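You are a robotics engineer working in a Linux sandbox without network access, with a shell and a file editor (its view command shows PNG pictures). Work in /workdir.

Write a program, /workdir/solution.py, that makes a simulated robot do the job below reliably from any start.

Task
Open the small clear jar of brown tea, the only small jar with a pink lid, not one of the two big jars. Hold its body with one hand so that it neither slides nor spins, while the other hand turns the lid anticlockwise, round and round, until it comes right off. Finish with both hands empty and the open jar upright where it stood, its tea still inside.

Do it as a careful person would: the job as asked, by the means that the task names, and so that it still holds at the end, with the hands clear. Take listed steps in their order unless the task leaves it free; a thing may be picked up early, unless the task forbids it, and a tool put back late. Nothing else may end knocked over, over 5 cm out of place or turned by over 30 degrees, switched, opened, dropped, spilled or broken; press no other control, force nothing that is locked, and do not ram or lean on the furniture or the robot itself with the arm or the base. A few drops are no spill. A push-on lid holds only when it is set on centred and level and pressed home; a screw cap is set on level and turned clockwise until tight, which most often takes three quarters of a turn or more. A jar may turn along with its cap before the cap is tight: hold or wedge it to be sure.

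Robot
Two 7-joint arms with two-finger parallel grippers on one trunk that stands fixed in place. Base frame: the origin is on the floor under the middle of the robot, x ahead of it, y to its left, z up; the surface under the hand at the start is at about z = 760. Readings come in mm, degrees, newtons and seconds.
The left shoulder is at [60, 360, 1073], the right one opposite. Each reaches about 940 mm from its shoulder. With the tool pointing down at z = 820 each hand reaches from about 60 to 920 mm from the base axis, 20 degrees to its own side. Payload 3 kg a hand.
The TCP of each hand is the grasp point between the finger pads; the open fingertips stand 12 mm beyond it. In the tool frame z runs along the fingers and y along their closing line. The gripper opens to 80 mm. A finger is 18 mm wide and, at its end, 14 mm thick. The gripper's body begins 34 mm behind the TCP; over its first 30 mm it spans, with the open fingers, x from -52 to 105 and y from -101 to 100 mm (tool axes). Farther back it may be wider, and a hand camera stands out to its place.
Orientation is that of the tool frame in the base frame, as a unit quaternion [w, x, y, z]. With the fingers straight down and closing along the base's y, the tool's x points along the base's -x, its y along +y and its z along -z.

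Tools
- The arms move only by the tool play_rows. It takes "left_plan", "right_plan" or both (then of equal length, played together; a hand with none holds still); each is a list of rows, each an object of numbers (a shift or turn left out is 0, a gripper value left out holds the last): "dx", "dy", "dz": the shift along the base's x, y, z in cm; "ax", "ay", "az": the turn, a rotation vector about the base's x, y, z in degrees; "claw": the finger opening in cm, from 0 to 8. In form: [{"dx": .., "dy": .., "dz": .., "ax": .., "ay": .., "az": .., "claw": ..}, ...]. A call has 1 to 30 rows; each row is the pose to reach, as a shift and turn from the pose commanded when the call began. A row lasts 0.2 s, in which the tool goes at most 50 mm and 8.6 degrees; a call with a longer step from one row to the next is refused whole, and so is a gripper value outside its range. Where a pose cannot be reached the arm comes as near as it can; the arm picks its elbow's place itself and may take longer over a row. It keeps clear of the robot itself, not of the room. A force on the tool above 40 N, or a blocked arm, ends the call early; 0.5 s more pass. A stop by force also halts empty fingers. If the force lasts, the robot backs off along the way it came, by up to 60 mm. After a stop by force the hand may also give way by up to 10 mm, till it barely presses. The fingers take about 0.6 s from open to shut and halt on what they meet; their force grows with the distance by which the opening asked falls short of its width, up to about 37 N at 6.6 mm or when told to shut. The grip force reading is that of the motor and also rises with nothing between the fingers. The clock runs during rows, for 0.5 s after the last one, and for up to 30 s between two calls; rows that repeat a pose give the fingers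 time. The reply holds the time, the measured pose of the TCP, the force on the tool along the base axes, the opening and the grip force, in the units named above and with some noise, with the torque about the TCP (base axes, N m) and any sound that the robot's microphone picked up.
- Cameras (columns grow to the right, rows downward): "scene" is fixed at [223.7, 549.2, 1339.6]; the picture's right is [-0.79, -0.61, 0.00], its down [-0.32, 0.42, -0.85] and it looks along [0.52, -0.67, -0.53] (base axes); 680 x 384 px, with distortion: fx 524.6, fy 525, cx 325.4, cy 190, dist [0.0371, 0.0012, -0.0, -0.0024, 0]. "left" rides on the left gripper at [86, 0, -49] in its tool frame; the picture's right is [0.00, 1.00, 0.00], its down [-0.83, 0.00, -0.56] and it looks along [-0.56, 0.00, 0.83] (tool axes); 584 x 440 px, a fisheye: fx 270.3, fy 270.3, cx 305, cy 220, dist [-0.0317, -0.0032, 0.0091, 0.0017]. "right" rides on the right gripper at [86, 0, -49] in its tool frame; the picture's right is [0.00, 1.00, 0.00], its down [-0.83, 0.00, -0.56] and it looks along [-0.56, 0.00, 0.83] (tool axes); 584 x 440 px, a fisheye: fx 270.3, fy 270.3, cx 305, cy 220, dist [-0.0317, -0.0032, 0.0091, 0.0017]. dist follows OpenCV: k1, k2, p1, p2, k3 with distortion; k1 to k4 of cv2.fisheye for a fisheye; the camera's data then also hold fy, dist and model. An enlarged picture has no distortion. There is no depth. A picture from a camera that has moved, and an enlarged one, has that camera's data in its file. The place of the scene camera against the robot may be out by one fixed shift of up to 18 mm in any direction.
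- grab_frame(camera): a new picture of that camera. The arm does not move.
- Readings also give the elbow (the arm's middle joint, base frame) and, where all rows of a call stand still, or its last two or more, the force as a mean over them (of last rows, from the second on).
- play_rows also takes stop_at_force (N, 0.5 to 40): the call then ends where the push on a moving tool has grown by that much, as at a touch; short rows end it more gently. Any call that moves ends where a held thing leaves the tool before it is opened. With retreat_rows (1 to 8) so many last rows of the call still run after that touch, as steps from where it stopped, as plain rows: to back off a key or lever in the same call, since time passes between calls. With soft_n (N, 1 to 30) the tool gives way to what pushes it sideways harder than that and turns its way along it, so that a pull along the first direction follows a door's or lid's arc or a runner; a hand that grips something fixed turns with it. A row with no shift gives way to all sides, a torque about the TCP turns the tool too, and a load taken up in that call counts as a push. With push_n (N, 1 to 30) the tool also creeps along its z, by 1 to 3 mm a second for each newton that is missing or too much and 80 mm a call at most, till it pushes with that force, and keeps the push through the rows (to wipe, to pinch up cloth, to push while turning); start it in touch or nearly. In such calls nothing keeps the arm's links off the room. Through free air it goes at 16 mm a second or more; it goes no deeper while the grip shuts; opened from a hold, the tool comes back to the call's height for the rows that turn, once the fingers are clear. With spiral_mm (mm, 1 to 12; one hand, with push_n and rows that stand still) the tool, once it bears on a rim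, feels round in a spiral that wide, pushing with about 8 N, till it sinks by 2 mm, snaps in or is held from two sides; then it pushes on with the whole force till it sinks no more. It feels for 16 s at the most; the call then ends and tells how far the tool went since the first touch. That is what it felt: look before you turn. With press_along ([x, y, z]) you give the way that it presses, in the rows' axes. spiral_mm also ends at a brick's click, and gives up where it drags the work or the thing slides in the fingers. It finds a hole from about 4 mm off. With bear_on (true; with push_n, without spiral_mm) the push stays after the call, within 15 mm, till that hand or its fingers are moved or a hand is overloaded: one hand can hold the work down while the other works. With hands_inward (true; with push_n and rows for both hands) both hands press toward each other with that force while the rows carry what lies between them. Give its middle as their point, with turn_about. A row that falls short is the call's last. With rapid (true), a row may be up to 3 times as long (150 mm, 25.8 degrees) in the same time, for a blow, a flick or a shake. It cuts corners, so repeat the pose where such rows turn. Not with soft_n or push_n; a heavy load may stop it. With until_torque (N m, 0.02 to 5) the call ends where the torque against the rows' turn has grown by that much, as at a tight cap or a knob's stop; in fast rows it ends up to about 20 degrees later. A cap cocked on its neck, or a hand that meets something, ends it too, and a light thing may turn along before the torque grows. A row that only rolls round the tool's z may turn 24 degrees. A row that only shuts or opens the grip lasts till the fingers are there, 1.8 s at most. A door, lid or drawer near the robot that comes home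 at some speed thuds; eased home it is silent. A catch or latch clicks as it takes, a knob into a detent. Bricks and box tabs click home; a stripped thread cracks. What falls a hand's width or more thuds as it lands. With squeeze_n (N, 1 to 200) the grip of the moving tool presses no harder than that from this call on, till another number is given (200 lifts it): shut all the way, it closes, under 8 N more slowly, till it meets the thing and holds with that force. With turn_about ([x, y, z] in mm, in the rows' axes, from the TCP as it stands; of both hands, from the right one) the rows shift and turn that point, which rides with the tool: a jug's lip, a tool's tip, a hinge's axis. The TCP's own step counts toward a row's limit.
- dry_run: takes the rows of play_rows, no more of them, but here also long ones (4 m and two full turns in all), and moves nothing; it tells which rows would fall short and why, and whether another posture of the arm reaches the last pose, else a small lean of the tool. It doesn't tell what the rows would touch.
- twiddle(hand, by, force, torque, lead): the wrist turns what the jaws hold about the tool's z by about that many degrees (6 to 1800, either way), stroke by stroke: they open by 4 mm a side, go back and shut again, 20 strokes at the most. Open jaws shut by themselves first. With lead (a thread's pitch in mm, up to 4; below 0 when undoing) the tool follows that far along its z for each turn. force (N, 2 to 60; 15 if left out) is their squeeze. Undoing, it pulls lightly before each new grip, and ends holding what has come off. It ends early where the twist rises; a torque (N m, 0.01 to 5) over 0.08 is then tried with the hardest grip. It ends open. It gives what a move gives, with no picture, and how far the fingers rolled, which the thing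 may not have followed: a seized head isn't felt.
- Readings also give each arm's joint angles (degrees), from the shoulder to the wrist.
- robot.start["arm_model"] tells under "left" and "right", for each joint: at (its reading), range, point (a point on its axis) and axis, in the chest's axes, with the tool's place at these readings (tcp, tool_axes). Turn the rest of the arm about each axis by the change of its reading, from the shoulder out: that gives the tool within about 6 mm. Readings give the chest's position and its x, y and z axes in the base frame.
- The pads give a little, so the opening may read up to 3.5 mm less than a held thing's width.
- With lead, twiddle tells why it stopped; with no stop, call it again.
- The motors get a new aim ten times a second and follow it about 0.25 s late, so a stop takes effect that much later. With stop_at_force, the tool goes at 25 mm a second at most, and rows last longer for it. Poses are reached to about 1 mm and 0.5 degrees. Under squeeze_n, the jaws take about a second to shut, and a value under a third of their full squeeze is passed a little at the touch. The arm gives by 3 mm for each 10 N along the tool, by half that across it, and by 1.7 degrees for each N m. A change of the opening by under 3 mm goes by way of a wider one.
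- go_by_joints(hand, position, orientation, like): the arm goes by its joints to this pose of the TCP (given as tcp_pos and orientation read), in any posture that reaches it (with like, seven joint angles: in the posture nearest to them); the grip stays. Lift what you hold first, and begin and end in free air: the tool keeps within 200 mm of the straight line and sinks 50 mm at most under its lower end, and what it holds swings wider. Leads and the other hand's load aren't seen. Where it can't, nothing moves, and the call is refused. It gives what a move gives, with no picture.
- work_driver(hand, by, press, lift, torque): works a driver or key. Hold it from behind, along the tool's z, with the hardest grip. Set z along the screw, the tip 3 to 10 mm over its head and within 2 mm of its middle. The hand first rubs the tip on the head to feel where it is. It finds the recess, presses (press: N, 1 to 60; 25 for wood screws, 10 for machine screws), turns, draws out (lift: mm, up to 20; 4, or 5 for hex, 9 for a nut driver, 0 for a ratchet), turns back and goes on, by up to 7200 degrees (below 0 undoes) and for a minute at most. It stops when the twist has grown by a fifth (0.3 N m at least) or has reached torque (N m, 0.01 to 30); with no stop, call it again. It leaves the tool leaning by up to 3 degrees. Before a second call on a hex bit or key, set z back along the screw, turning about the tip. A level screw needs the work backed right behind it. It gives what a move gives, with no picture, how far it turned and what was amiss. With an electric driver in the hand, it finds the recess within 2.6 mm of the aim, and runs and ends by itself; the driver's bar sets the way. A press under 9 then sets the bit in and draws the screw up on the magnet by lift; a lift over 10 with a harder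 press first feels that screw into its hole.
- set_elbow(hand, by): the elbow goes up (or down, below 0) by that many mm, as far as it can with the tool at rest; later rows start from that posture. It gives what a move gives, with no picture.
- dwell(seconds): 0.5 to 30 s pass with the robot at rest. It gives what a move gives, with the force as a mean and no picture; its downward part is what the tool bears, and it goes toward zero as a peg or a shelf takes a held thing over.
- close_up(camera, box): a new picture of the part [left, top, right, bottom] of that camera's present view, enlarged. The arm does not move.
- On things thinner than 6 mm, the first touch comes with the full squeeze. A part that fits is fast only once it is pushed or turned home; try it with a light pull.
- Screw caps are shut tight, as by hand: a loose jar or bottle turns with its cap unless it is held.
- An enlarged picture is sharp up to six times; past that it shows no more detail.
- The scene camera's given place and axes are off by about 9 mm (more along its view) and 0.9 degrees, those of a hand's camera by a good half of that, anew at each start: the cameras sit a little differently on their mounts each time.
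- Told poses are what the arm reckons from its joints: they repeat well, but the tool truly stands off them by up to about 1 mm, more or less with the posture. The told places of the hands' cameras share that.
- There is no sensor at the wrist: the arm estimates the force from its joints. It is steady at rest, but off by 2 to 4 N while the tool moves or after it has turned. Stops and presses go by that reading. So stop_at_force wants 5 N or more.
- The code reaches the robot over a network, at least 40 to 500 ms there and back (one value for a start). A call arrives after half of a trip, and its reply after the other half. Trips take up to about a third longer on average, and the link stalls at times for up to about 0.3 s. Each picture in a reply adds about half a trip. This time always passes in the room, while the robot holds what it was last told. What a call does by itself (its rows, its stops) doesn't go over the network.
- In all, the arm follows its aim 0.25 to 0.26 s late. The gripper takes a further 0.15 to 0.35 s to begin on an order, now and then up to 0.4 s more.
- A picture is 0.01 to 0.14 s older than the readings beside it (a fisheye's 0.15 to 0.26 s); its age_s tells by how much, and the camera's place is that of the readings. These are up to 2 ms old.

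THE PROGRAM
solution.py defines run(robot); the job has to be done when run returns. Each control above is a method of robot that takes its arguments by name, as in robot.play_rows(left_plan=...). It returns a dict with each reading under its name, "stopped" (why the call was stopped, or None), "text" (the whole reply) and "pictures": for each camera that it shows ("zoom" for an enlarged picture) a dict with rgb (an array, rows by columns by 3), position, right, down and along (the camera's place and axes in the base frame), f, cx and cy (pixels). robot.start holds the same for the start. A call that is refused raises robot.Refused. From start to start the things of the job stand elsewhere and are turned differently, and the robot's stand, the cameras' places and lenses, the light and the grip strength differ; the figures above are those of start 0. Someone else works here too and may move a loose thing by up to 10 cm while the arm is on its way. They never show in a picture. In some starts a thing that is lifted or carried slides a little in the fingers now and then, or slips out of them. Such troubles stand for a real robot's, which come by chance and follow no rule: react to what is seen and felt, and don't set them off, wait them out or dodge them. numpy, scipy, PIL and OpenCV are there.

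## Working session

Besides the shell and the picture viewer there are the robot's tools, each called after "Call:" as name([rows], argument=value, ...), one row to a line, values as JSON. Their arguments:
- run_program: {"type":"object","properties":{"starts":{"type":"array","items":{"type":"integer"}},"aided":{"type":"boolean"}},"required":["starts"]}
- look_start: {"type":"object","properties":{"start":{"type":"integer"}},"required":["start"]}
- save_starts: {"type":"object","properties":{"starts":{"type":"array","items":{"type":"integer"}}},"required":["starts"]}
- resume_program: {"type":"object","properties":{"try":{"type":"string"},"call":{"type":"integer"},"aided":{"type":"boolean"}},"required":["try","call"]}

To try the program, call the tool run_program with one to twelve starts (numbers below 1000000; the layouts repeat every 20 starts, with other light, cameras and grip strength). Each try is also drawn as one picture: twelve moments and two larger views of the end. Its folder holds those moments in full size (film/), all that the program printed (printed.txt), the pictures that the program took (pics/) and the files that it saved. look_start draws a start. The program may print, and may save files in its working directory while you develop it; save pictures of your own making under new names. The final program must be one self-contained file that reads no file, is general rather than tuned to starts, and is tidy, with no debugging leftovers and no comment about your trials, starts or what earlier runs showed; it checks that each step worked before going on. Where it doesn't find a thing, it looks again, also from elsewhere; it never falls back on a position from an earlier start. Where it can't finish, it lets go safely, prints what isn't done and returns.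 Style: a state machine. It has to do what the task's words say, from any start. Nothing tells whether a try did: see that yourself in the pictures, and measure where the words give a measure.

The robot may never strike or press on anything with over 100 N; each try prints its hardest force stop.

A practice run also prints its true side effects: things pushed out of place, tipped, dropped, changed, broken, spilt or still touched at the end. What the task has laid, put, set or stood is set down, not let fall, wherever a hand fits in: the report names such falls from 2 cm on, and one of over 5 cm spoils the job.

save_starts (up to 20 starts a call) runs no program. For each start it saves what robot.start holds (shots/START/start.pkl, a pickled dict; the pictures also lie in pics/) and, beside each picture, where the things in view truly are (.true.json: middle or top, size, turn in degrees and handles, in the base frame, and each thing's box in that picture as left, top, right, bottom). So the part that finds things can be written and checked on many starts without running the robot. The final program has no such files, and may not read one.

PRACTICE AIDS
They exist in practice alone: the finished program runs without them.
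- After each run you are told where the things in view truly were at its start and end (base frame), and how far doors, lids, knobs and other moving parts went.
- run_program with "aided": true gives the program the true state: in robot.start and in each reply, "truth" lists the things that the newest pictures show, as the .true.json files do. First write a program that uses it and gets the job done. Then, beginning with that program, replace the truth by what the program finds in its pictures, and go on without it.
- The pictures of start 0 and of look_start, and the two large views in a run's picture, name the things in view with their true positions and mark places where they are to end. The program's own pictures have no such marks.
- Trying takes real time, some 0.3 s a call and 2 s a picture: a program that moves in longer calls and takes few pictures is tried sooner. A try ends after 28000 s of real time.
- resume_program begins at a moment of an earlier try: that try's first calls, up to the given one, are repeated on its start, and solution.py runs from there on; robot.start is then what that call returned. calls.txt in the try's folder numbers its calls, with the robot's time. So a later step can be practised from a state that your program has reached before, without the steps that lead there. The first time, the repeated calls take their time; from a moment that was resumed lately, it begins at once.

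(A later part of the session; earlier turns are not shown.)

Call:
run_program(starts=[371204,846925,109366,725047,480588,962309,237170,614851,58432,893713,326594,701275], aided=false)

```text
start 371204: the program ran to its end; ended at 200 s after 107 calls; force stops 0; side effects: none; picture: runs/046_start371204/film.png
truly, at the start (base frame, mm): filled brown tea jar middle [595.0, 13.0, 812.0], turned 104.0 degrees; dial middle [600.0, -250.0, 808.0], turned to 0.0 degrees (shut 0.0, open 355.0); kitchen timer middle [600.0, -250.0, 777.0], turned -90.0 degrees; small screw lid middle [595.0, 13.0, 860.0], turned 104.0 degrees; tongs middle [611.0, 305.0, 775.0], turned -90.0 degrees; open packing jar middle [825.0, -165.0, 812.0], turned -75.0 degrees; small screw lid middle [760.0, -90.0, 767.0], turned -90.0 degrees; tea scoop middle [845.0, -350.0, 777.0], turned -8.0 degrees; wide funnel middle [940.0, -235.0, 798.0], turned -90.0 degrees; syrup pump middle [1003.0, -80.0, 924.0], slid to -0.0 (shut 0.0, open 13.0)
truly, at the end (base frame, mm): filled brown tea jar middle [595.0, 12.0, 812.0], turned 104.0 degrees; small screw lid middle [721.0, 80.0, 767.0], turned 14.0 degrees; small screw lid middle [760.0, -90.0, 767.0], turned -90.0 degrees; dial middle [600.0, -250.0, 808.0], turned to 0.0 degrees (shut 0.0, open 355.0); kitchen timer middle [600.0, -250.0, 777.0], turned -90.0 degrees; open packing jar middle [825.0, -165.0, 812.0], turned -75.0 degrees; leaf crumb middle [800.0, 170.0, 761.0], turned -80.0 degrees; tongs middle [611.0, 305.0, 775.0], turned -90.0 degrees; leaf crumb middle [765.0, 270.0, 761.0], turned 30.0 degrees; syrup pump middle [1003.0, -80.0, 924.0], slid to -0.0 (shut 0.0, open 13.0)
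truly, parts that move: dial turns from 0 (shut) to 355 (open) degrees: 0 at the start, 0 to 0 on the way, 0 at the end; syrup pump slides from 0 (shut) to 13 (open) mm: -0 at the start, -0 to -0 on the way, -0 at the end; scale tare button slides from 0 (shut) to 2 (open) mm: -0 at the start, -0 to -0 on the way, -0 at the end; scale power button slides from 0 (shut) to 2 (open) mm: -0 at the start, -0 to -0 on the way, -0 at the end
Done: lid taken off, lid on the table, open jar standing.

start 846925: the program ran to its end; ended at 197 s after 105 calls; force stops 0; side effects: none; picture: runs/046_start846925/film.png
truly, at the start (base frame, mm): filled brown tea jar middle [388.0, -35.0, 812.0], turned -106.0 degrees; dial middle [500.0, -250.0, 808.0], turned to 0.0 degrees (shut 0.0, open 355.0); kitchen timer middle [500.0, -250.0, 777.0], turned -90.0 degrees; small screw lid middle [388.0, -35.0, 860.0], turned -106.0 degrees; tongs middle [511.0, 305.0, 775.0], turned -90.0 degrees; open packing jar middle [725.0, -165.0, 812.0], turned -75.0 degrees; small screw lid middle [660.0, -90.0, 767.0], turned -90.0 degrees; tea scoop middle [745.0, -350.0, 777.0], turned -8.0 degrees; stalk tray middle [866.0, 314.0, 782.0], turned -90.0 degrees; wide funnel middle [840.0, -235.0, 798.0], turned -90.0 degrees; syrup pump middle [903.0, -80.0, 924.0], slid to -0.0 (shut 0.0, open 13.0)
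truly, at the end (base frame, mm): filled brown tea jar middle [388.0, -35.0, 812.0], turned -106.0 degrees; small screw lid middle [538.0, 40.0, 767.0], turned 164.0 degrees; small screw lid middle [660.0, -90.0, 767.0], turned -90.0 degrees; leaf crumb middle [700.0, 170.0, 761.0], turned -80.0 degrees; dial middle [500.0, -250.0, 808.0], turned to 0.0 degrees (shut 0.0, open 355.0); open packing jar middle [725.0, -165.0, 812.0], turned -75.0 degrees; tongs middle [511.0, 305.0, 775.0], turned -90.0 degrees; kitchen timer middle [500.0, -250.0, 777.0], turned -90.0 degrees; syrup pump middle [903.0, -80.0, 924.0], slid to -0.0 (shut 0.0, open 13.0); stalk end middle [652.0, 348.0, 761.0], turned 60.0 degrees
truly, parts that move: dial turns from 0 (shut) to 355 (open) degrees: 0 at the start, 0 to 0 on the way, 0 at the end; syrup pump slides from 0 (shut) to 13 (open) mm: -0 at the start, -0 to -0 on the way, -0 at the end
Done: lid taken off, lid on the table, open jar standing.

start 109366: the program ran to its end; ended at 224 s after 105 calls; force stops 0; side effects: none; picture: runs/046_start109366/film.png
truly, at the start (base frame, mm): filled brown tea jar middle [509.0, -194.0, 812.0], turned -11.0 degrees; dial middle [600.0, -300.0, 808.0], turned to 0.0 degrees (shut 0.0, open 355.0); kitchen timer middle [600.0, -300.0, 777.0], turned -90.0 degrees; small screw lid middle [509.0, -194.0, 860.0], turned -11.0 degrees; batch card middle [785.0, -650.0, 761.0], turned -87.0 degrees; tea scoop middle [845.0, -400.0, 777.0], turned -8.0 degrees; tongs middle [611.0, 255.0, 775.0], turned -90.0 degrees
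truly, at the end (base frame, mm): filled brown tea jar middle [509.0, -194.0, 812.0], turned -11.0 degrees; small screw lid middle [644.0, -29.0, 767.0], turned -101.0 degrees; dial middle [600.0, -300.0, 808.0], turned to 0.0 degrees (shut 0.0, open 355.0); small screw lid middle [760.0, -140.0, 767.0], turned -90.0 degrees; kitchen timer middle [600.0, -300.0, 777.0], turned -90.0 degrees; open packing jar middle [825.0, -215.0, 812.0], turned -75.0 degrees; leaf crumb middle [800.0, 120.0, 761.0], turned -80.0 degrees; syrup pump middle [1003.0, -130.0, 924.0], slid to -0.0 (shut 0.0, open 13.0); scale tare button middle [921.0, 36.0, 777.0], slid to -0.0 (shut 0.0, open 2.0); tongs middle [611.0, 255.0, 775.0], turned -90.0 degrees
truly, parts that move: dial turns from 0 (shut) to 355 (open) degrees: 0 at the start, 0 to 0 on the way, 0 at the end; syrup pump slides from 0 (shut) to 13 (open) mm: -0 at the start, -0 to -0 on the way, -0 at the end; scale tare button slides from 0 (shut) to 2 (open) mm: -0 at the start, -0 to -0 on the way, -0 at the end
Done: lid taken off, lid on the table, open jar standing.

start 725047: the program ran to its end; ended at 232 s after 105 calls; force stops 0; side effects: none; picture: runs/046_start725047/film.png
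truly, at the start (base frame, mm): filled brown tea jar middle [498.0, 176.0, 812.0], turned -80.0 degrees; small screw lid middle [498.0, 176.0, 860.0], turned -80.0 degrees; tongs middle [611.0, 305.0, 775.0], turned -90.0 degrees; dial middle [600.0, -250.0, 808.0], turned to 0.0 degrees (shut 0.0, open 355.0); kitchen timer middle [600.0, -250.0, 777.0], turned -90.0 degrees; small screw lid middle [760.0, -90.0, 767.0], turned -90.0 degrees; open packing jar middle [825.0, -165.0, 812.0], turned -75.0 degrees; stalk end middle [752.0, 348.0, 761.0], turned 60.0 degrees
truly, at the end (base frame, mm): filled brown tea jar middle [498.0, 175.0, 812.0], turned -80.0 degrees; small screw lid middle [670.0, 69.0, 767.0], turned -170.0 degrees; leaf crumb middle [800.0, 170.0, 761.0], turned -80.0 degrees; small screw lid middle [760.0, -90.0, 767.0], turned -90.0 degrees; tongs middle [611.0, 305.0, 775.0], turned -90.0 degrees; scale tare button middle [921.0, 85.0, 777.0], slid to -0.0 (shut 0.0, open 2.0); open packing jar middle [825.0, -165.0, 812.0], turned -75.0 degrees; scale power button middle [943.0, 85.0, 777.0], slid to -0.0 (shut 0.0, open 2.0); syrup pump middle [1003.0, -80.0, 924.0], slid to -0.0 (shut 0.0, open 13.0); dial middle [600.0, -250.0, 808.0], turned to 0.0 degrees (shut 0.0, open 355.0); stalk end middle [752.0, 348.0, 761.0], turned 60.0 degrees; kitchen timer middle [600.0, -250.0, 777.0], turned -90.0 degrees; filter bag pack middle [1031.0, 112.0, 797.0]; kitchen scale middle [1009.0, 100.0, 770.0], turned -90.0 degrees; weighing tub middle [1033.0, 112.0, 803.0], turned -92.0 degrees; syrup bottle middle [1020.0, -80.0, 826.0], turned -90.0 degrees
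truly, parts that move: dial turns from 0 (shut) to 355 (open) degrees: 0 at the start, 0 to 0 on the way, 0 at the end; syrup pump slides from 0 (shut) to 13 (open) mm: -0 at the start, -0 to -0 on the way, -0 at the end; scale tare button slides from 0 (shut) to 2 (open) mm: -0 at the start, -0 to -0 on the way, -0 at the end; scale power button slides from 0 (shut) to 2 (open) mm: -0 at the start, -0 to -0 on the way, -0 at the end
Done: lid taken off, lid on the table, open jar standing.

start 480588: the program ran to its end; ended at 207 s after 106 calls; force stops 0; side effects: none; picture: runs/046_start480588/film.png
truly, at the start (base frame, mm): filled brown tea jar middle [669.0, 14.0, 812.0], turned -13.0 degrees; tongs middle [561.0, 255.0, 775.0], turned -90.0 degrees; dial middle [550.0, -300.0, 808.0], turned to 0.0 degrees (shut 0.0, open 355.0); kitchen timer middle [550.0, -300.0, 777.0], turned -90.0 degrees; small screw lid middle [669.0, 14.0, 860.0], turned -13.0 degrees; small screw lid middle [710.0, -140.0, 767.0], turned -90.0 degrees; open packing jar middle [775.0, -215.0, 812.0], turned -75.0 degrees; tea scoop middle [795.0, -400.0, 777.0], turned -8.0 degrees
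truly, at the end (base frame, mm): filled brown tea jar middle [669.0, 13.0, 812.0], turned -13.0 degrees; small screw lid middle [475.0, 493.0, 767.0], turned -105.0 degrees; small screw lid middle [710.0, -140.0, 767.0], turned -90.0 degrees; stalk end middle [689.0, 491.0, 761.0], turned -55.0 degrees; tongs middle [561.0, 255.0, 775.0], turned -90.0 degrees; leaf crumb middle [702.0, 440.0, 761.0], turned 70.0 degrees; leaf crumb middle [715.0, 220.0, 761.0], turned 30.0 degrees; open packing jar middle [775.0, -215.0, 812.0], turned -75.0 degrees; leaf crumb middle [708.0, 570.0, 761.0], turned 10.0 degrees; syrup pump middle [953.0, -130.0, 924.0], slid to -0.0 (shut 0.0, open 13.0); dial middle [550.0, -300.0, 808.0], turned to 0.0 degrees (shut 0.0, open 355.0); stalk end middle [690.0, 664.0, 761.0], turned 10.0 degrees; leaf crumb middle [722.0, 360.0, 761.0], turned -40.0 degrees; leaf crumb middle [745.0, 625.0, 761.0], turned -70.0 degrees; stalk end middle [702.0, 298.0, 761.0], turned 60.0 degrees; kitchen timer middle [550.0, -300.0, 777.0], turned -90.0 degrees
truly, parts that move: dial turns from 0 (shut) to 355 (open) degrees: 0 at the start, 0 to 0 on the way, 0 at the end; syrup pump slides from 0 (shut) to 13 (open) mm: -0 at the start, -0 to -0 on the way, -0 at the end; scale tare button slides from 0 (shut) to 2 (open) mm: -0 at the start, -0 to -0 on the way, -0 at the end; scale power button slides from 0 (shut) to 2 (open) mm: -0 at the start, -0 to -0 on the way, -0 at the end
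Done: lid taken off, lid on the table, open jar standing.

start 962309: the program ran to its end; ended at 230 s after 105 calls; force stops 0; side effects: none; picture: runs/046_start962309/film.png
truly, at the start (base frame, mm): filled brown tea jar middle [643.0, 222.0, 812.0], turned -117.0 degrees; tongs middle [561.0, 305.0, 775.0], turned -90.0 degrees; small screw lid middle [643.0, 222.0, 860.0], turned -117.0 degrees; dial middle [550.0, -250.0, 808.0], turned to 0.0 degrees (shut 0.0, open 355.0); small screw lid middle [710.0, -90.0, 767.0], turned -90.0 degrees; kitchen timer middle [550.0, -250.0, 777.0], turned -90.0 degrees; open packing jar middle [775.0, -165.0, 812.0], turned -75.0 degrees
truly, at the end (base frame, mm): filled brown tea jar middle [642.0, 223.0, 812.0], turned -118.0 degrees; small screw lid middle [466.0, 526.0, 767.0], turned 151.0 degrees; tongs middle [561.0, 305.0, 775.0], turned -90.0 degrees; stalk end middle [689.0, 542.0, 761.0], turned -55.0 degrees; scale tare button middle [871.0, 86.0, 777.0], slid to -0.0 (shut 0.0, open 2.0); small screw lid middle [710.0, -90.0, 767.0], turned -90.0 degrees; leaf crumb middle [708.0, 620.0, 761.0], turned 10.0 degrees; scale power button middle [893.0, 86.0, 777.0], slid to -0.0 (shut 0.0, open 2.0); stalk end middle [690.0, 714.0, 761.0], turned 10.0 degrees; leaf crumb middle [745.0, 675.0, 761.0], turned -70.0 degrees; syrup pump middle [953.0, -80.0, 924.0], slid to -0.0 (shut 0.0, open 13.0); stalk tray middle [916.0, 315.0, 782.0], turned -90.0 degrees; open packing jar middle [775.0, -165.0, 812.0], turned -75.0 degrees; filter bag pack middle [981.0, 112.0, 797.0]; weighing tub middle [983.0, 112.0, 803.0], turned -92.0 degrees; kitchen scale middle [959.0, 100.0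, 770.0], turned -90.0 degrees
truly, parts that move: dial turns from 0 (shut) to 355 (open) degrees: 0 at the start, 0 to 0 on the way, 0 at the end; scale tare button slides from 0 (shut) to 2 (open) mm: -0 at the start, -0 to -0 on the way, -0 at the end; scale power button slides from 0 (shut) to 2 (open) mm: -0 at the start, -0 to -0 on the way, -0 at the end; syrup pump slides from 0 (shut) to 13 (open) mm: -0 at the start, -0 to -0 on the way, -0 at the end
Done: lid taken off, lid on the table, open jar standing.

start 237170: the program ran to its end; ended at 227 s after 110 calls; force stops 0; side effects: none; picture: runs/046_start237170/film.png
truly, at the start (base frame, mm): filled brown tea jar middle [747.0, 44.0, 812.0], turned 77.0 degrees; dial middle [600.0, -300.0, 808.0], turned to 0.0 degrees (shut 0.0, open 355.0); kitchen timer middle [600.0, -300.0, 777.0], turned -90.0 degrees; tongs middle [611.0, 255.0, 775.0], turned -90.0 degrees; small screw lid middle [760.0, -140.0, 767.0], turned -90.0 degrees; open packing jar middle [825.0, -215.0, 812.0], turned -75.0 degrees; small screw lid middle [747.0, 44.0, 860.0], turned 77.0 degrees; tea scoop middle [845.0, -400.0, 777.0], turned -8.0 degrees
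truly, at the end (base frame, mm): filled brown tea jar middle [747.0, 45.0, 812.0], turned 76.0 degrees; small screw lid middle [614.0, 509.0, 767.0], turned -14.0 degrees; stalk end middle [739.0, 491.0, 761.0], turned -55.0 degrees; leaf crumb middle [800.0, 120.0, 761.0], turned -80.0 degrees; leaf crumb middle [758.0, 570.0, 761.0], turned 10.0 degrees; small screw lid middle [760.0, -140.0, 767.0], turned -90.0 degrees; stalk end middle [740.0, 664.0, 761.0], turned 10.0 degrees; tongs middle [611.0, 255.0, 775.0], turned -90.0 degrees; leaf crumb middle [795.0, 625.0, 761.0], turned -70.0 degrees; scale tare button middle [921.0, 35.0, 777.0], slid to -0.0 (shut 0.0, open 2.0); leaf crumb middle [772.0, 360.0, 761.0], turned -40.0 degrees; stalk end middle [752.0, 298.0, 761.0], turned 60.0 degrees; open packing jar middle [825.0, -215.0, 812.0], turned -75.0 degrees; syrup pump middle [1003.0, -130.0, 924.0], slid to -0.0 (shut 0.0, open 13.0); leaf jar middle [888.0, 741.0, 886.0], turned -78.0 degrees; herb tray middle [941.0, 494.0, 782.0], turned -90.0 degrees
truly, parts that move: dial turns from 0 (shut) to 355 (open) degrees: 0 at the start, 0 to 0 on the way, 0 at the end; syrup pump slides from 0 (shut) to 13 (open) mm: -0 at the start, -0 to -0 on the way, -0 at the end; scale tare button slides from 0 (shut) to 2 (open) mm: -0 at the start, -0 to -0 on the way, -0 at the end; scale power button slides from 0 (shut) to 2 (open) mm: -0 at the start, -0 to -0 on the way, -0 at the end
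Done: lid taken off, lid on the table, open jar standing.

start 614851: the program ran to its end; ended at 217 s after 106 calls; force stops 0; side effects: none; picture: runs/046_start614851/film.png
truly, at the start (base frame, mm): filled brown tea jar middle [634.0, 139.0, 812.0], turned -79.0 degrees; tongs middle [561.0, 355.0, 775.0], turned -90.0 degrees; dial middle [550.0, -200.0, 808.0], turned to 0.0 degrees (shut 0.0, open 355.0); kitchen timer middle [550.0, -200.0, 777.0], turned -90.0 degrees; small screw lid middle [634.0, 139.0, 860.0], turned -79.0 degrees; small screw lid middle [710.0, -40.0, 767.0], turned -90.0 degrees; open packing jar middle [775.0, -115.0, 812.0], turned -75.0 degrees
truly, at the end (base frame, mm): filled brown tea jar middle [633.0, 139.0, 812.0], turned -77.0 degrees; small screw lid middle [454.0, 486.0, 767.0], turned -168.0 degrees; tongs middle [561.0, 355.0, 775.0], turned -90.0 degrees; small screw lid middle [710.0, -40.0, 767.0], turned -90.0 degrees; leaf crumb middle [715.0, 320.0, 761.0], turned 30.0 degrees; leaf crumb middle [702.0, 540.0, 761.0], turned 70.0 degrees; stalk end middle [689.0, 592.0, 761.0], turned -55.0 degrees; stalk end middle [702.0, 398.0, 761.0], turned 60.0 degrees; leaf crumb middle [722.0, 460.0, 761.0], turned -40.0 degrees; scale tare button middle [871.0, 136.0, 777.0], slid to -0.0 (shut 0.0, open 2.0); open packing jar middle [775.0, -115.0, 812.0], turned -75.0 degrees; dial middle [550.0, -200.0, 808.0], turned to 0.0 degrees (shut 0.0, open 355.0); scale power button middle [893.0, 136.0, 777.0], slid to -0.0 (shut 0.0, open 2.0); leaf crumb middle [708.0, 670.0, 761.0], turned 10.0 degrees; kitchen timer middle [550.0, -200.0, 777.0], turned -90.0 degrees; syrup pump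 middle [953.0, -30.0, 924.0], slid to -0.0 (shut 0.0, open 13.0)
truly, parts that move: dial turns from 0 (shut) to 355 (open) degrees: 0 at the start, 0 to 0 on the way, 0 at the end; scale tare button slides from 0 (shut) to 2 (open) mm: -0 at the start, -0 to -0 on the way, -0 at the end; scale power button slides from 0 (shut) to 2 (open) mm: -0 at the start, -0 to -0 on the way, -0 at the end; syrup pump slides from 0 (shut) to 13 (open) mm: -0 at the start, -0 to -0 on the way, -0 at the end
Done: lid taken off, lid on the table, open jar standing.

start 58432: the program ran to its end; ended at 208 s after 106 calls; force stops 0; side effects: none; picture: runs/046_start58432/film.png
truly, at the start (base frame, mm): filled brown tea jar middle [624.0, 121.0, 812.0], turned 159.0 degrees; tongs middle [511.0, 305.0, 775.0], turned -90.0 degrees; small screw lid middle [624.0, 121.0, 860.0], turned 159.0 degrees; dial middle [500.0, -250.0, 808.0], turned to 0.0 degrees (shut 0.0, open 355.0); kitchen timer middle [500.0, -250.0, 777.0], turned -90.0 degrees; small screw lid middle [660.0, -90.0, 767.0], turned -90.0 degrees
truly, at the end (base frame, mm): filled brown tea jar middle [624.0, 120.0, 812.0], turned 159.0 degrees; small screw lid middle [430.0, 541.0, 767.0], turned 55.0 degrees; leaf crumb middle [700.0, 170.0, 761.0], turned -80.0 degrees; tongs middle [511.0, 305.0, 775.0], turned -90.0 degrees; leaf crumb middle [665.0, 270.0, 761.0], turned 30.0 degrees; stalk end middle [639.0, 542.0, 761.0], turned -55.0 degrees; small screw lid middle [660.0, -90.0, 767.0], turned -90.0 degrees; leaf crumb middle [652.0, 490.0, 761.0], turned 70.0 degrees; leaf crumb middle [658.0, 620.0, 761.0], turned 10.0 degrees; stalk end middle [652.0,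 348.0, 761.0], turned 60.0 degrees; stalk end middle [640.0, 714.0, 761.0], turned 10.0 degrees; leaf crumb middle [672.0, 410.0, 761.0], turned -40.0 degrees; open packing jar middle [725.0, -165.0, 812.0], turned -75.0 degrees; syrup pump middle [903.0, -80.0, 924.0], slid to -0.0 (shut 0.0, open 13.0); dial middle [500.0, -250.0, 808.0], turned to 0.0 degrees (shut 0.0, open 355.0); filter bag pack middle [931.0, 112.0, 797.0]
truly, parts that move: dial turns from 0 (shut) to 355 (open) degrees: 0 at the start, 0 to 0 on the way, 0 at the end; syrup pump slides from 0 (shut) to 13 (open) mm: -0 at the start, -0 to -0 on the way, -0 at the end; scale tare button slides from 0 (shut) to 2 (open) mm: -0 at the start, -0 to -0 on the way, -0 at the end; scale power button slides from 0 (shut) to 2 (open) mm: -0 at the start, -0 to -0 on the way, -0 at the end
Done: lid taken off, lid on the table, open jar standing.

start 893713: the program ran to its end; ended at 197 s after 105 calls; force stops 0; side effects: none; picture: runs/046_start893713/film.png
truly, at the start (base frame, mm): filled brown tea jar middle [431.0, 94.0, 812.0], turned -131.0 degrees; tongs middle [561.0, 255.0, 775.0], turned -90.0 degrees; stalk end middle [689.0, 491.0, 761.0], turned -55.0 degrees; small screw lid middle [710.0, -140.0, 767.0], turned -90.0 degrees; dial middle [550.0, -300.0, 808.0], turned to 0.0 degrees (shut 0.0, open 355.0); open packing jar middle [775.0, -215.0, 812.0], turned -75.0 degrees; kitchen timer middle [550.0, -300.0, 777.0], turned -90.0 degrees; syrup pump middle [953.0, -130.0, 924.0], slid to -0.0 (shut 0.0, open 13.0); small screw lid middle [431.0, 94.0, 860.0], turned -131.0 degrees; wide funnel middle [890.0, -285.0, 798.0], turned -90.0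 degrees; herb tray middle [891.0, 494.0, 782.0], turned -90.0 degrees; tea scoop middle [795.0, -400.0, 777.0], turned -8.0 degrees; syrup bottle middle [970.0, -130.0, 826.0], turned -90.0 degrees
truly, at the end (base frame, mm): filled brown tea jar middle [431.0, 94.0, 812.0], turned -131.0 degrees; small screw lid middle [582.0, 18.0, 767.0], turned 135.0 degrees; small screw lid middle [710.0, -140.0, 767.0], turned -90.0 degrees; leaf crumb middle [750.0, 120.0, 761.0], turned -80.0 degrees; tongs middle [561.0, 255.0, 775.0], turned -90.0 degrees; open packing jar middle [775.0, -215.0, 812.0], turned -75.0 degrees; dial middle [550.0, -300.0, 808.0], turned to 0.0 degrees (shut 0.0, open 355.0); stalk end middle [702.0, 298.0, 761.0], turned 60.0 degrees; syrup pump middle [953.0, -130.0, 924.0], slid to -0.0 (shut 0.0, open 13.0); kitchen timer middle [550.0, -300.0, 777.0], turned -90.0 degrees
truly, parts that move: dial turns from 0 (shut) to 355 (open) degrees: 0 at the start, 0 to 0 on the way, 0 at the end; syrup pump slides from 0 (shut) to 13 (open) mm: -0 at the start, -0 to -0 on the way, -0 at the end
Done: lid taken off, lid on the table, open jar standing.

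start 326594: the program ran to its end; ended at 217 s after 106 calls; force stops 0; side effects: none; picture: runs/046_start326594/film.png
truly, at the start (base frame, mm): filled brown tea jar middle [570.0, 23.0, 812.0], turned 30.0 degrees; dial middle [550.0, -200.0, 808.0], turned to 0.0 degrees (shut 0.0, open 355.0); tongs middle [561.0, 355.0, 775.0], turned -90.0 degrees; kitchen timer middle [550.0, -200.0, 777.0], turned -90.0 degrees; small screw lid middle [570.0, 23.0, 860.0], turned 30.0 degrees; open packing jar middle [775.0, -115.0, 812.0], turned -75.0 degrees; small screw lid middle [710.0, -40.0, 767.0], turned -90.0 degrees; stalk tray middle [916.0, 364.0, 782.0], turned -90.0 degrees; tea scoop middle [795.0, -300.0, 777.0], turned -8.0 degrees; filter bag pack middle [981.0, 162.0, 797.0]; weighing tub middle [983.0, 162.0, 803.0], turned -92.0 degrees; kitchen scale middle [959.0, 150.0, 770.0], turned -90.0 degrees
truly, at the end (base frame, mm): filled brown tea jar middle [570.0, 23.0, 812.0], turned 30.0 degrees; small screw lid middle [495.0, -412.0, 767.0], turned -61.0 degrees; dial middle [550.0, -200.0, 808.0], turned to 0.0 degrees (shut 0.0, open 355.0); kitchen timer middle [550.0, -200.0, 777.0], turned -90.0 degrees; small screw lid middle [710.0, -40.0, 767.0], turned -90.0 degrees; open packing jar middle [775.0, -115.0, 812.0], turned -75.0 degrees; batch card middle [735.0, -550.0, 761.0], turned -87.0 degrees; tea scoop middle [795.0, -300.0, 777.0], turned -8.0 degrees; tongs middle [561.0, 355.0, 775.0], turned -90.0 degrees
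truly, parts that move: dial turns from 0 (shut) to 355 (open) degrees: 0 at the start, 0 to 0 on the way, 0 at the end; syrup pump slides from 0 (shut) to 13 (open) mm: -0 at the start, -0 to -0 on the way, -0 at the end; scale tare button slides from 0 (shut) to 2 (open) mm: -0 at the start, -0 to -0 on the way, -0 at the end; scale power button slides from 0 (shut) to 2 (open) mm: -0 at the start, -0 to -0 on the way, -0 at the end
Done: lid taken off, lid on the table, open jar standing.

start 701275: the program ran to its end; ended at 210 s after 106 calls; force stops 0; side effects: none; picture: runs/046_start701275/film.png
truly, at the start (base frame, mm): filled brown tea jar middle [676.0, 43.0, 812.0], turned 136.0 degrees; dial middle [550.0, -250.0, 808.0], turned to 0.0 degrees (shut 0.0, open 355.0); kitchen timer middle [550.0, -250.0, 777.0], turned -90.0 degrees; tongs middle [561.0, 305.0, 775.0], turned -90.0 degrees; open packing jar middle [775.0, -165.0, 812.0], turned -75.0 degrees; small screw lid middle [710.0, -90.0, 767.0], turned -90.0 degrees; small screw lid middle [676.0, 43.0, 860.0], turned 136.0 degrees; tea scoop middle [795.0, -350.0, 777.0], turned -8.0 degrees; wide funnel middle [890.0, -235.0, 798.0], turned -90.0 degrees; syrup pump middle [953.0, -80.0, 924.0], slid to -0.0 (shut 0.0, open 13.0); stalk end middle [689.0, 541.0, 761.0], turned -55.0 degrees
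truly, at the end (base frame, mm): filled brown tea jar middle [676.0, 43.0, 812.0], turned 136.0 degrees; small screw lid middle [554.0, 552.0, 767.0], turned 45.0 degrees; stalk end middle [689.0, 541.0, 761.0], turned -55.0 degrees; small screw lid middle [710.0, -90.0, 767.0], turned -90.0 degrees; leaf crumb middle [702.0, 490.0, 761.0], turned 70.0 degrees; leaf crumb middle [708.0, 620.0, 761.0], turned 10.0 degrees; leaf crumb middle [750.0, 170.0, 761.0], turned -80.0 degrees; stalk end middle [690.0, 714.0, 761.0], turned 10.0 degrees; tongs middle [561.0, 305.0, 775.0], turned -90.0 degrees; leaf crumb middle [722.0, 410.0, 761.0], turned -40.0 degrees; open packing jar middle [775.0, -165.0, 812.0], turned -75.0 degrees; leaf crumb middle [745.0, 675.0, 761.0], turned -70.0 degrees; leaf crumb middle [715.0, 270.0, 761.0], turned 30.0 degrees; scale tare button middle [871.0, 85.0, 777.0], slid to -0.0 (shut 0.0, open 2.0); syrup pump middle [953.0, -80.0, 924.0], slid to -0.0 (shut 0.0, open 13.0); stalk end middle [702.0, 348.0, 761.0], turned 60.0 degrees
truly, parts that move: dial turns from 0 (shut) to 355 (open) degrees: 0 at the start, 0 to 0 on the way, 0 at the end; syrup pump slides from 0 (shut) to 13 (open) mm: -0 at the start, -0 to -0 on the way, -0 at the end; scale tare button slides from 0 (shut) to 2 (open) mm: -0 at the start, -0 to -0 on the way, -0 at the end; scale power button slides from 0 (shut) to 2 (open) mm: -0 at the start, -0 to -0 on the way, -0 at the end
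Done: lid taken off, lid on the table, open jar standing.
```

```bash
cd /workdir/runs && python3 - <<'E'
import glob,cv2,numpy as np
T=[]
for r in sorted(glob.glob('046_*')):
    im=cv2.imread(sorted(glob.glob(r+'/film/*.png'))[-1]); im=cv2.resize(im,(600,339),interpolation=cv2.INTER_AREA)
    cv2.putText(im,r[9:],(5,22),0,.7,(0,255,255),2); T.append(im)
cv2.imwrite('/tmp/end.jpg',np.vstack([np.hstack(T[i:i+3]) for i in range(0,12,3)]),[1,88])
E
for s in 371204 237170; do awk '{printf "%s%s ", $1,substr($4,1,2)}' 046_start$s/calls.txt | tr ' ' '\n' | grep -v pl | tr '\n' ' '; echo; done; cmp ../solution.py 046_start701275/solution.py && echo same
```

```text
5gr 6gr 9gr 11gr 13gr 15gr 18gr 20gr 22gr 24gr 26go 28gr 30gr 32gr 34gr 36go 38gr 78gr 81gr 83gr 84gr 86gr 104gr 
5gr 6gr 9gr 10gr 13gr 15gr 17gr 19gr 22gr 24gr 26gr 28gr 30go 32gr 34gr 36gr 38gr 40go 42gr 83gr 86gr 88gr 89gr 107gr 
same
```

View /tmp/end.jpg

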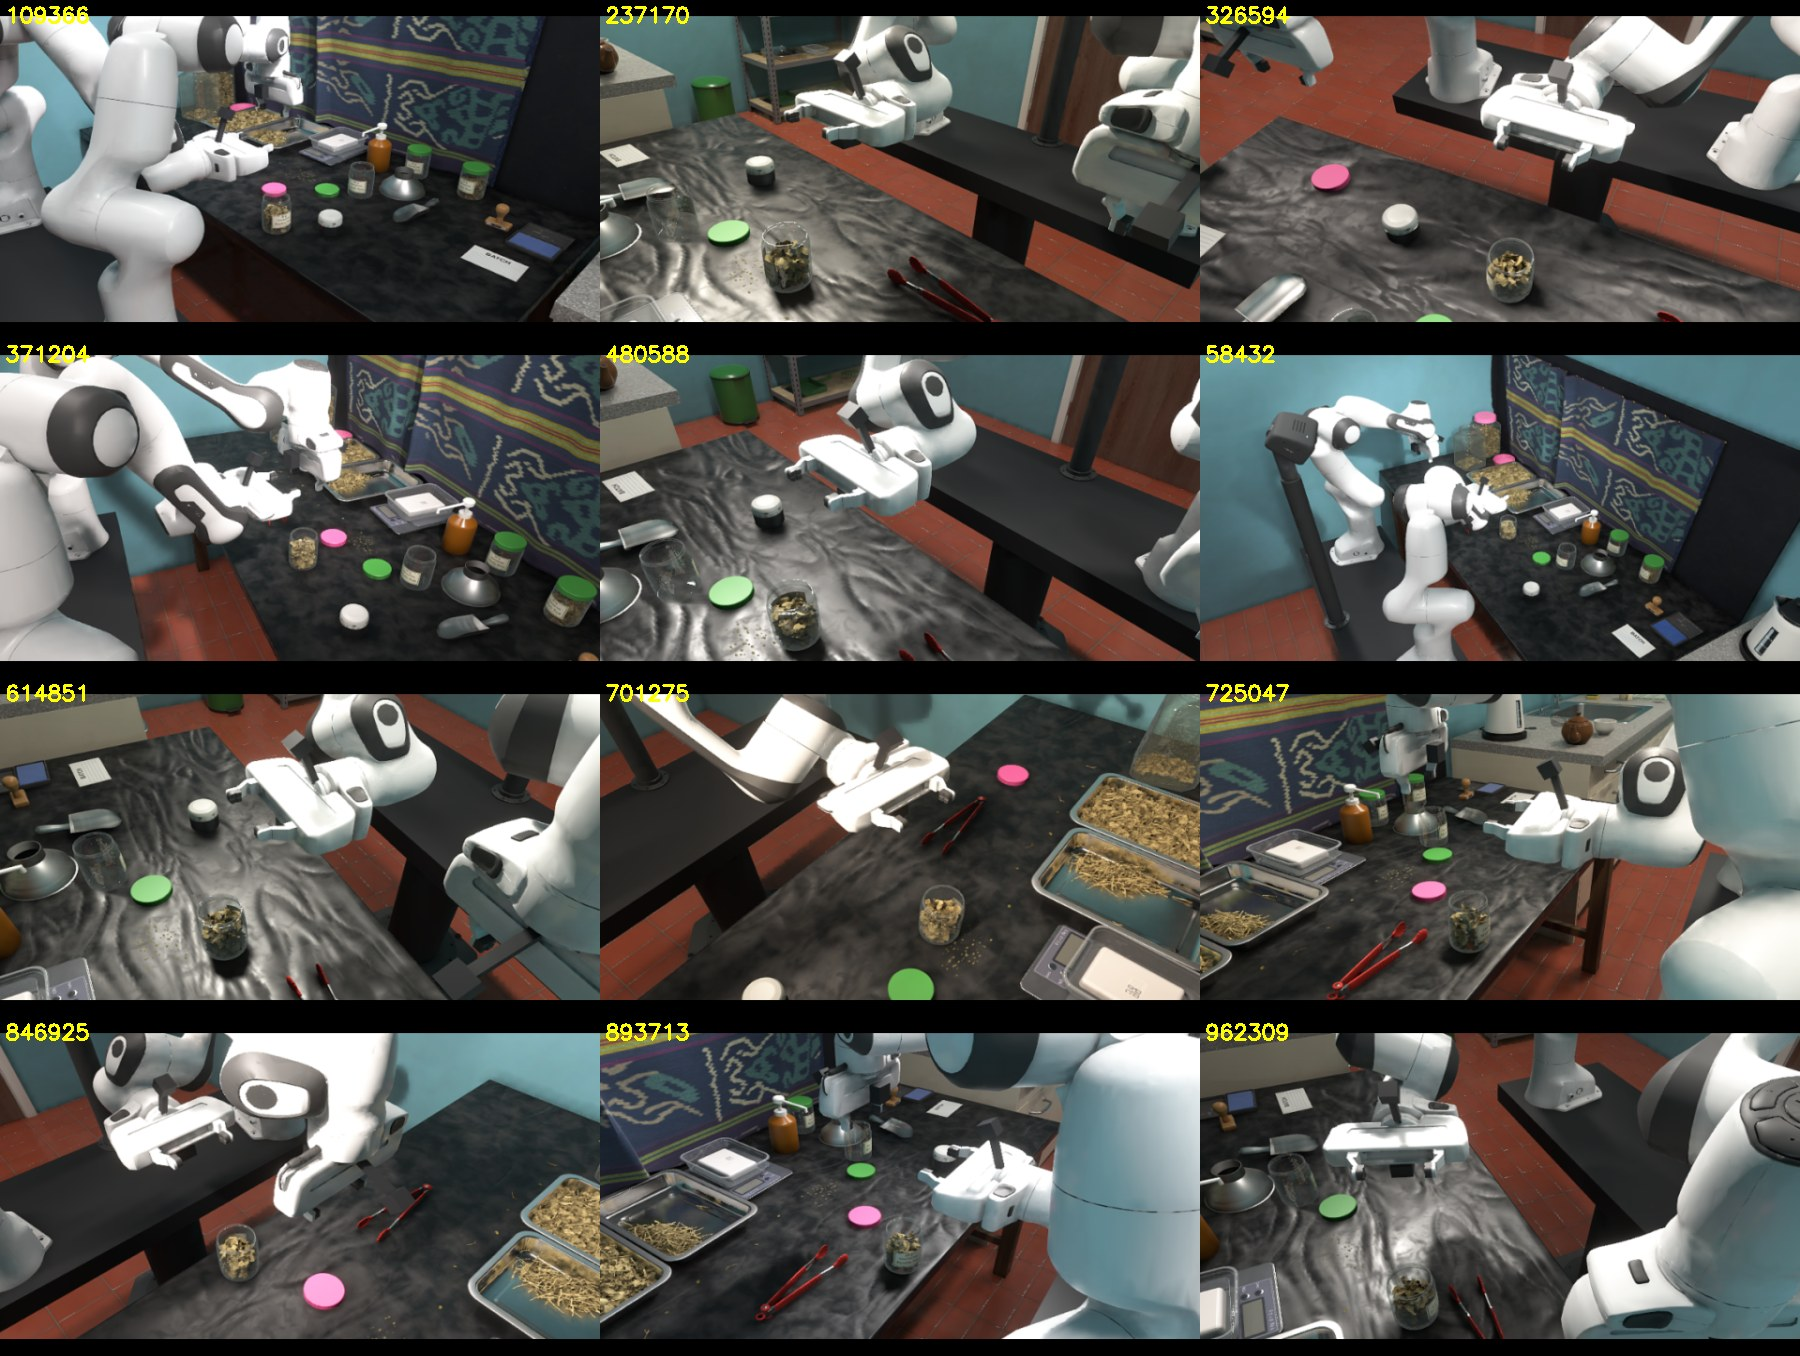

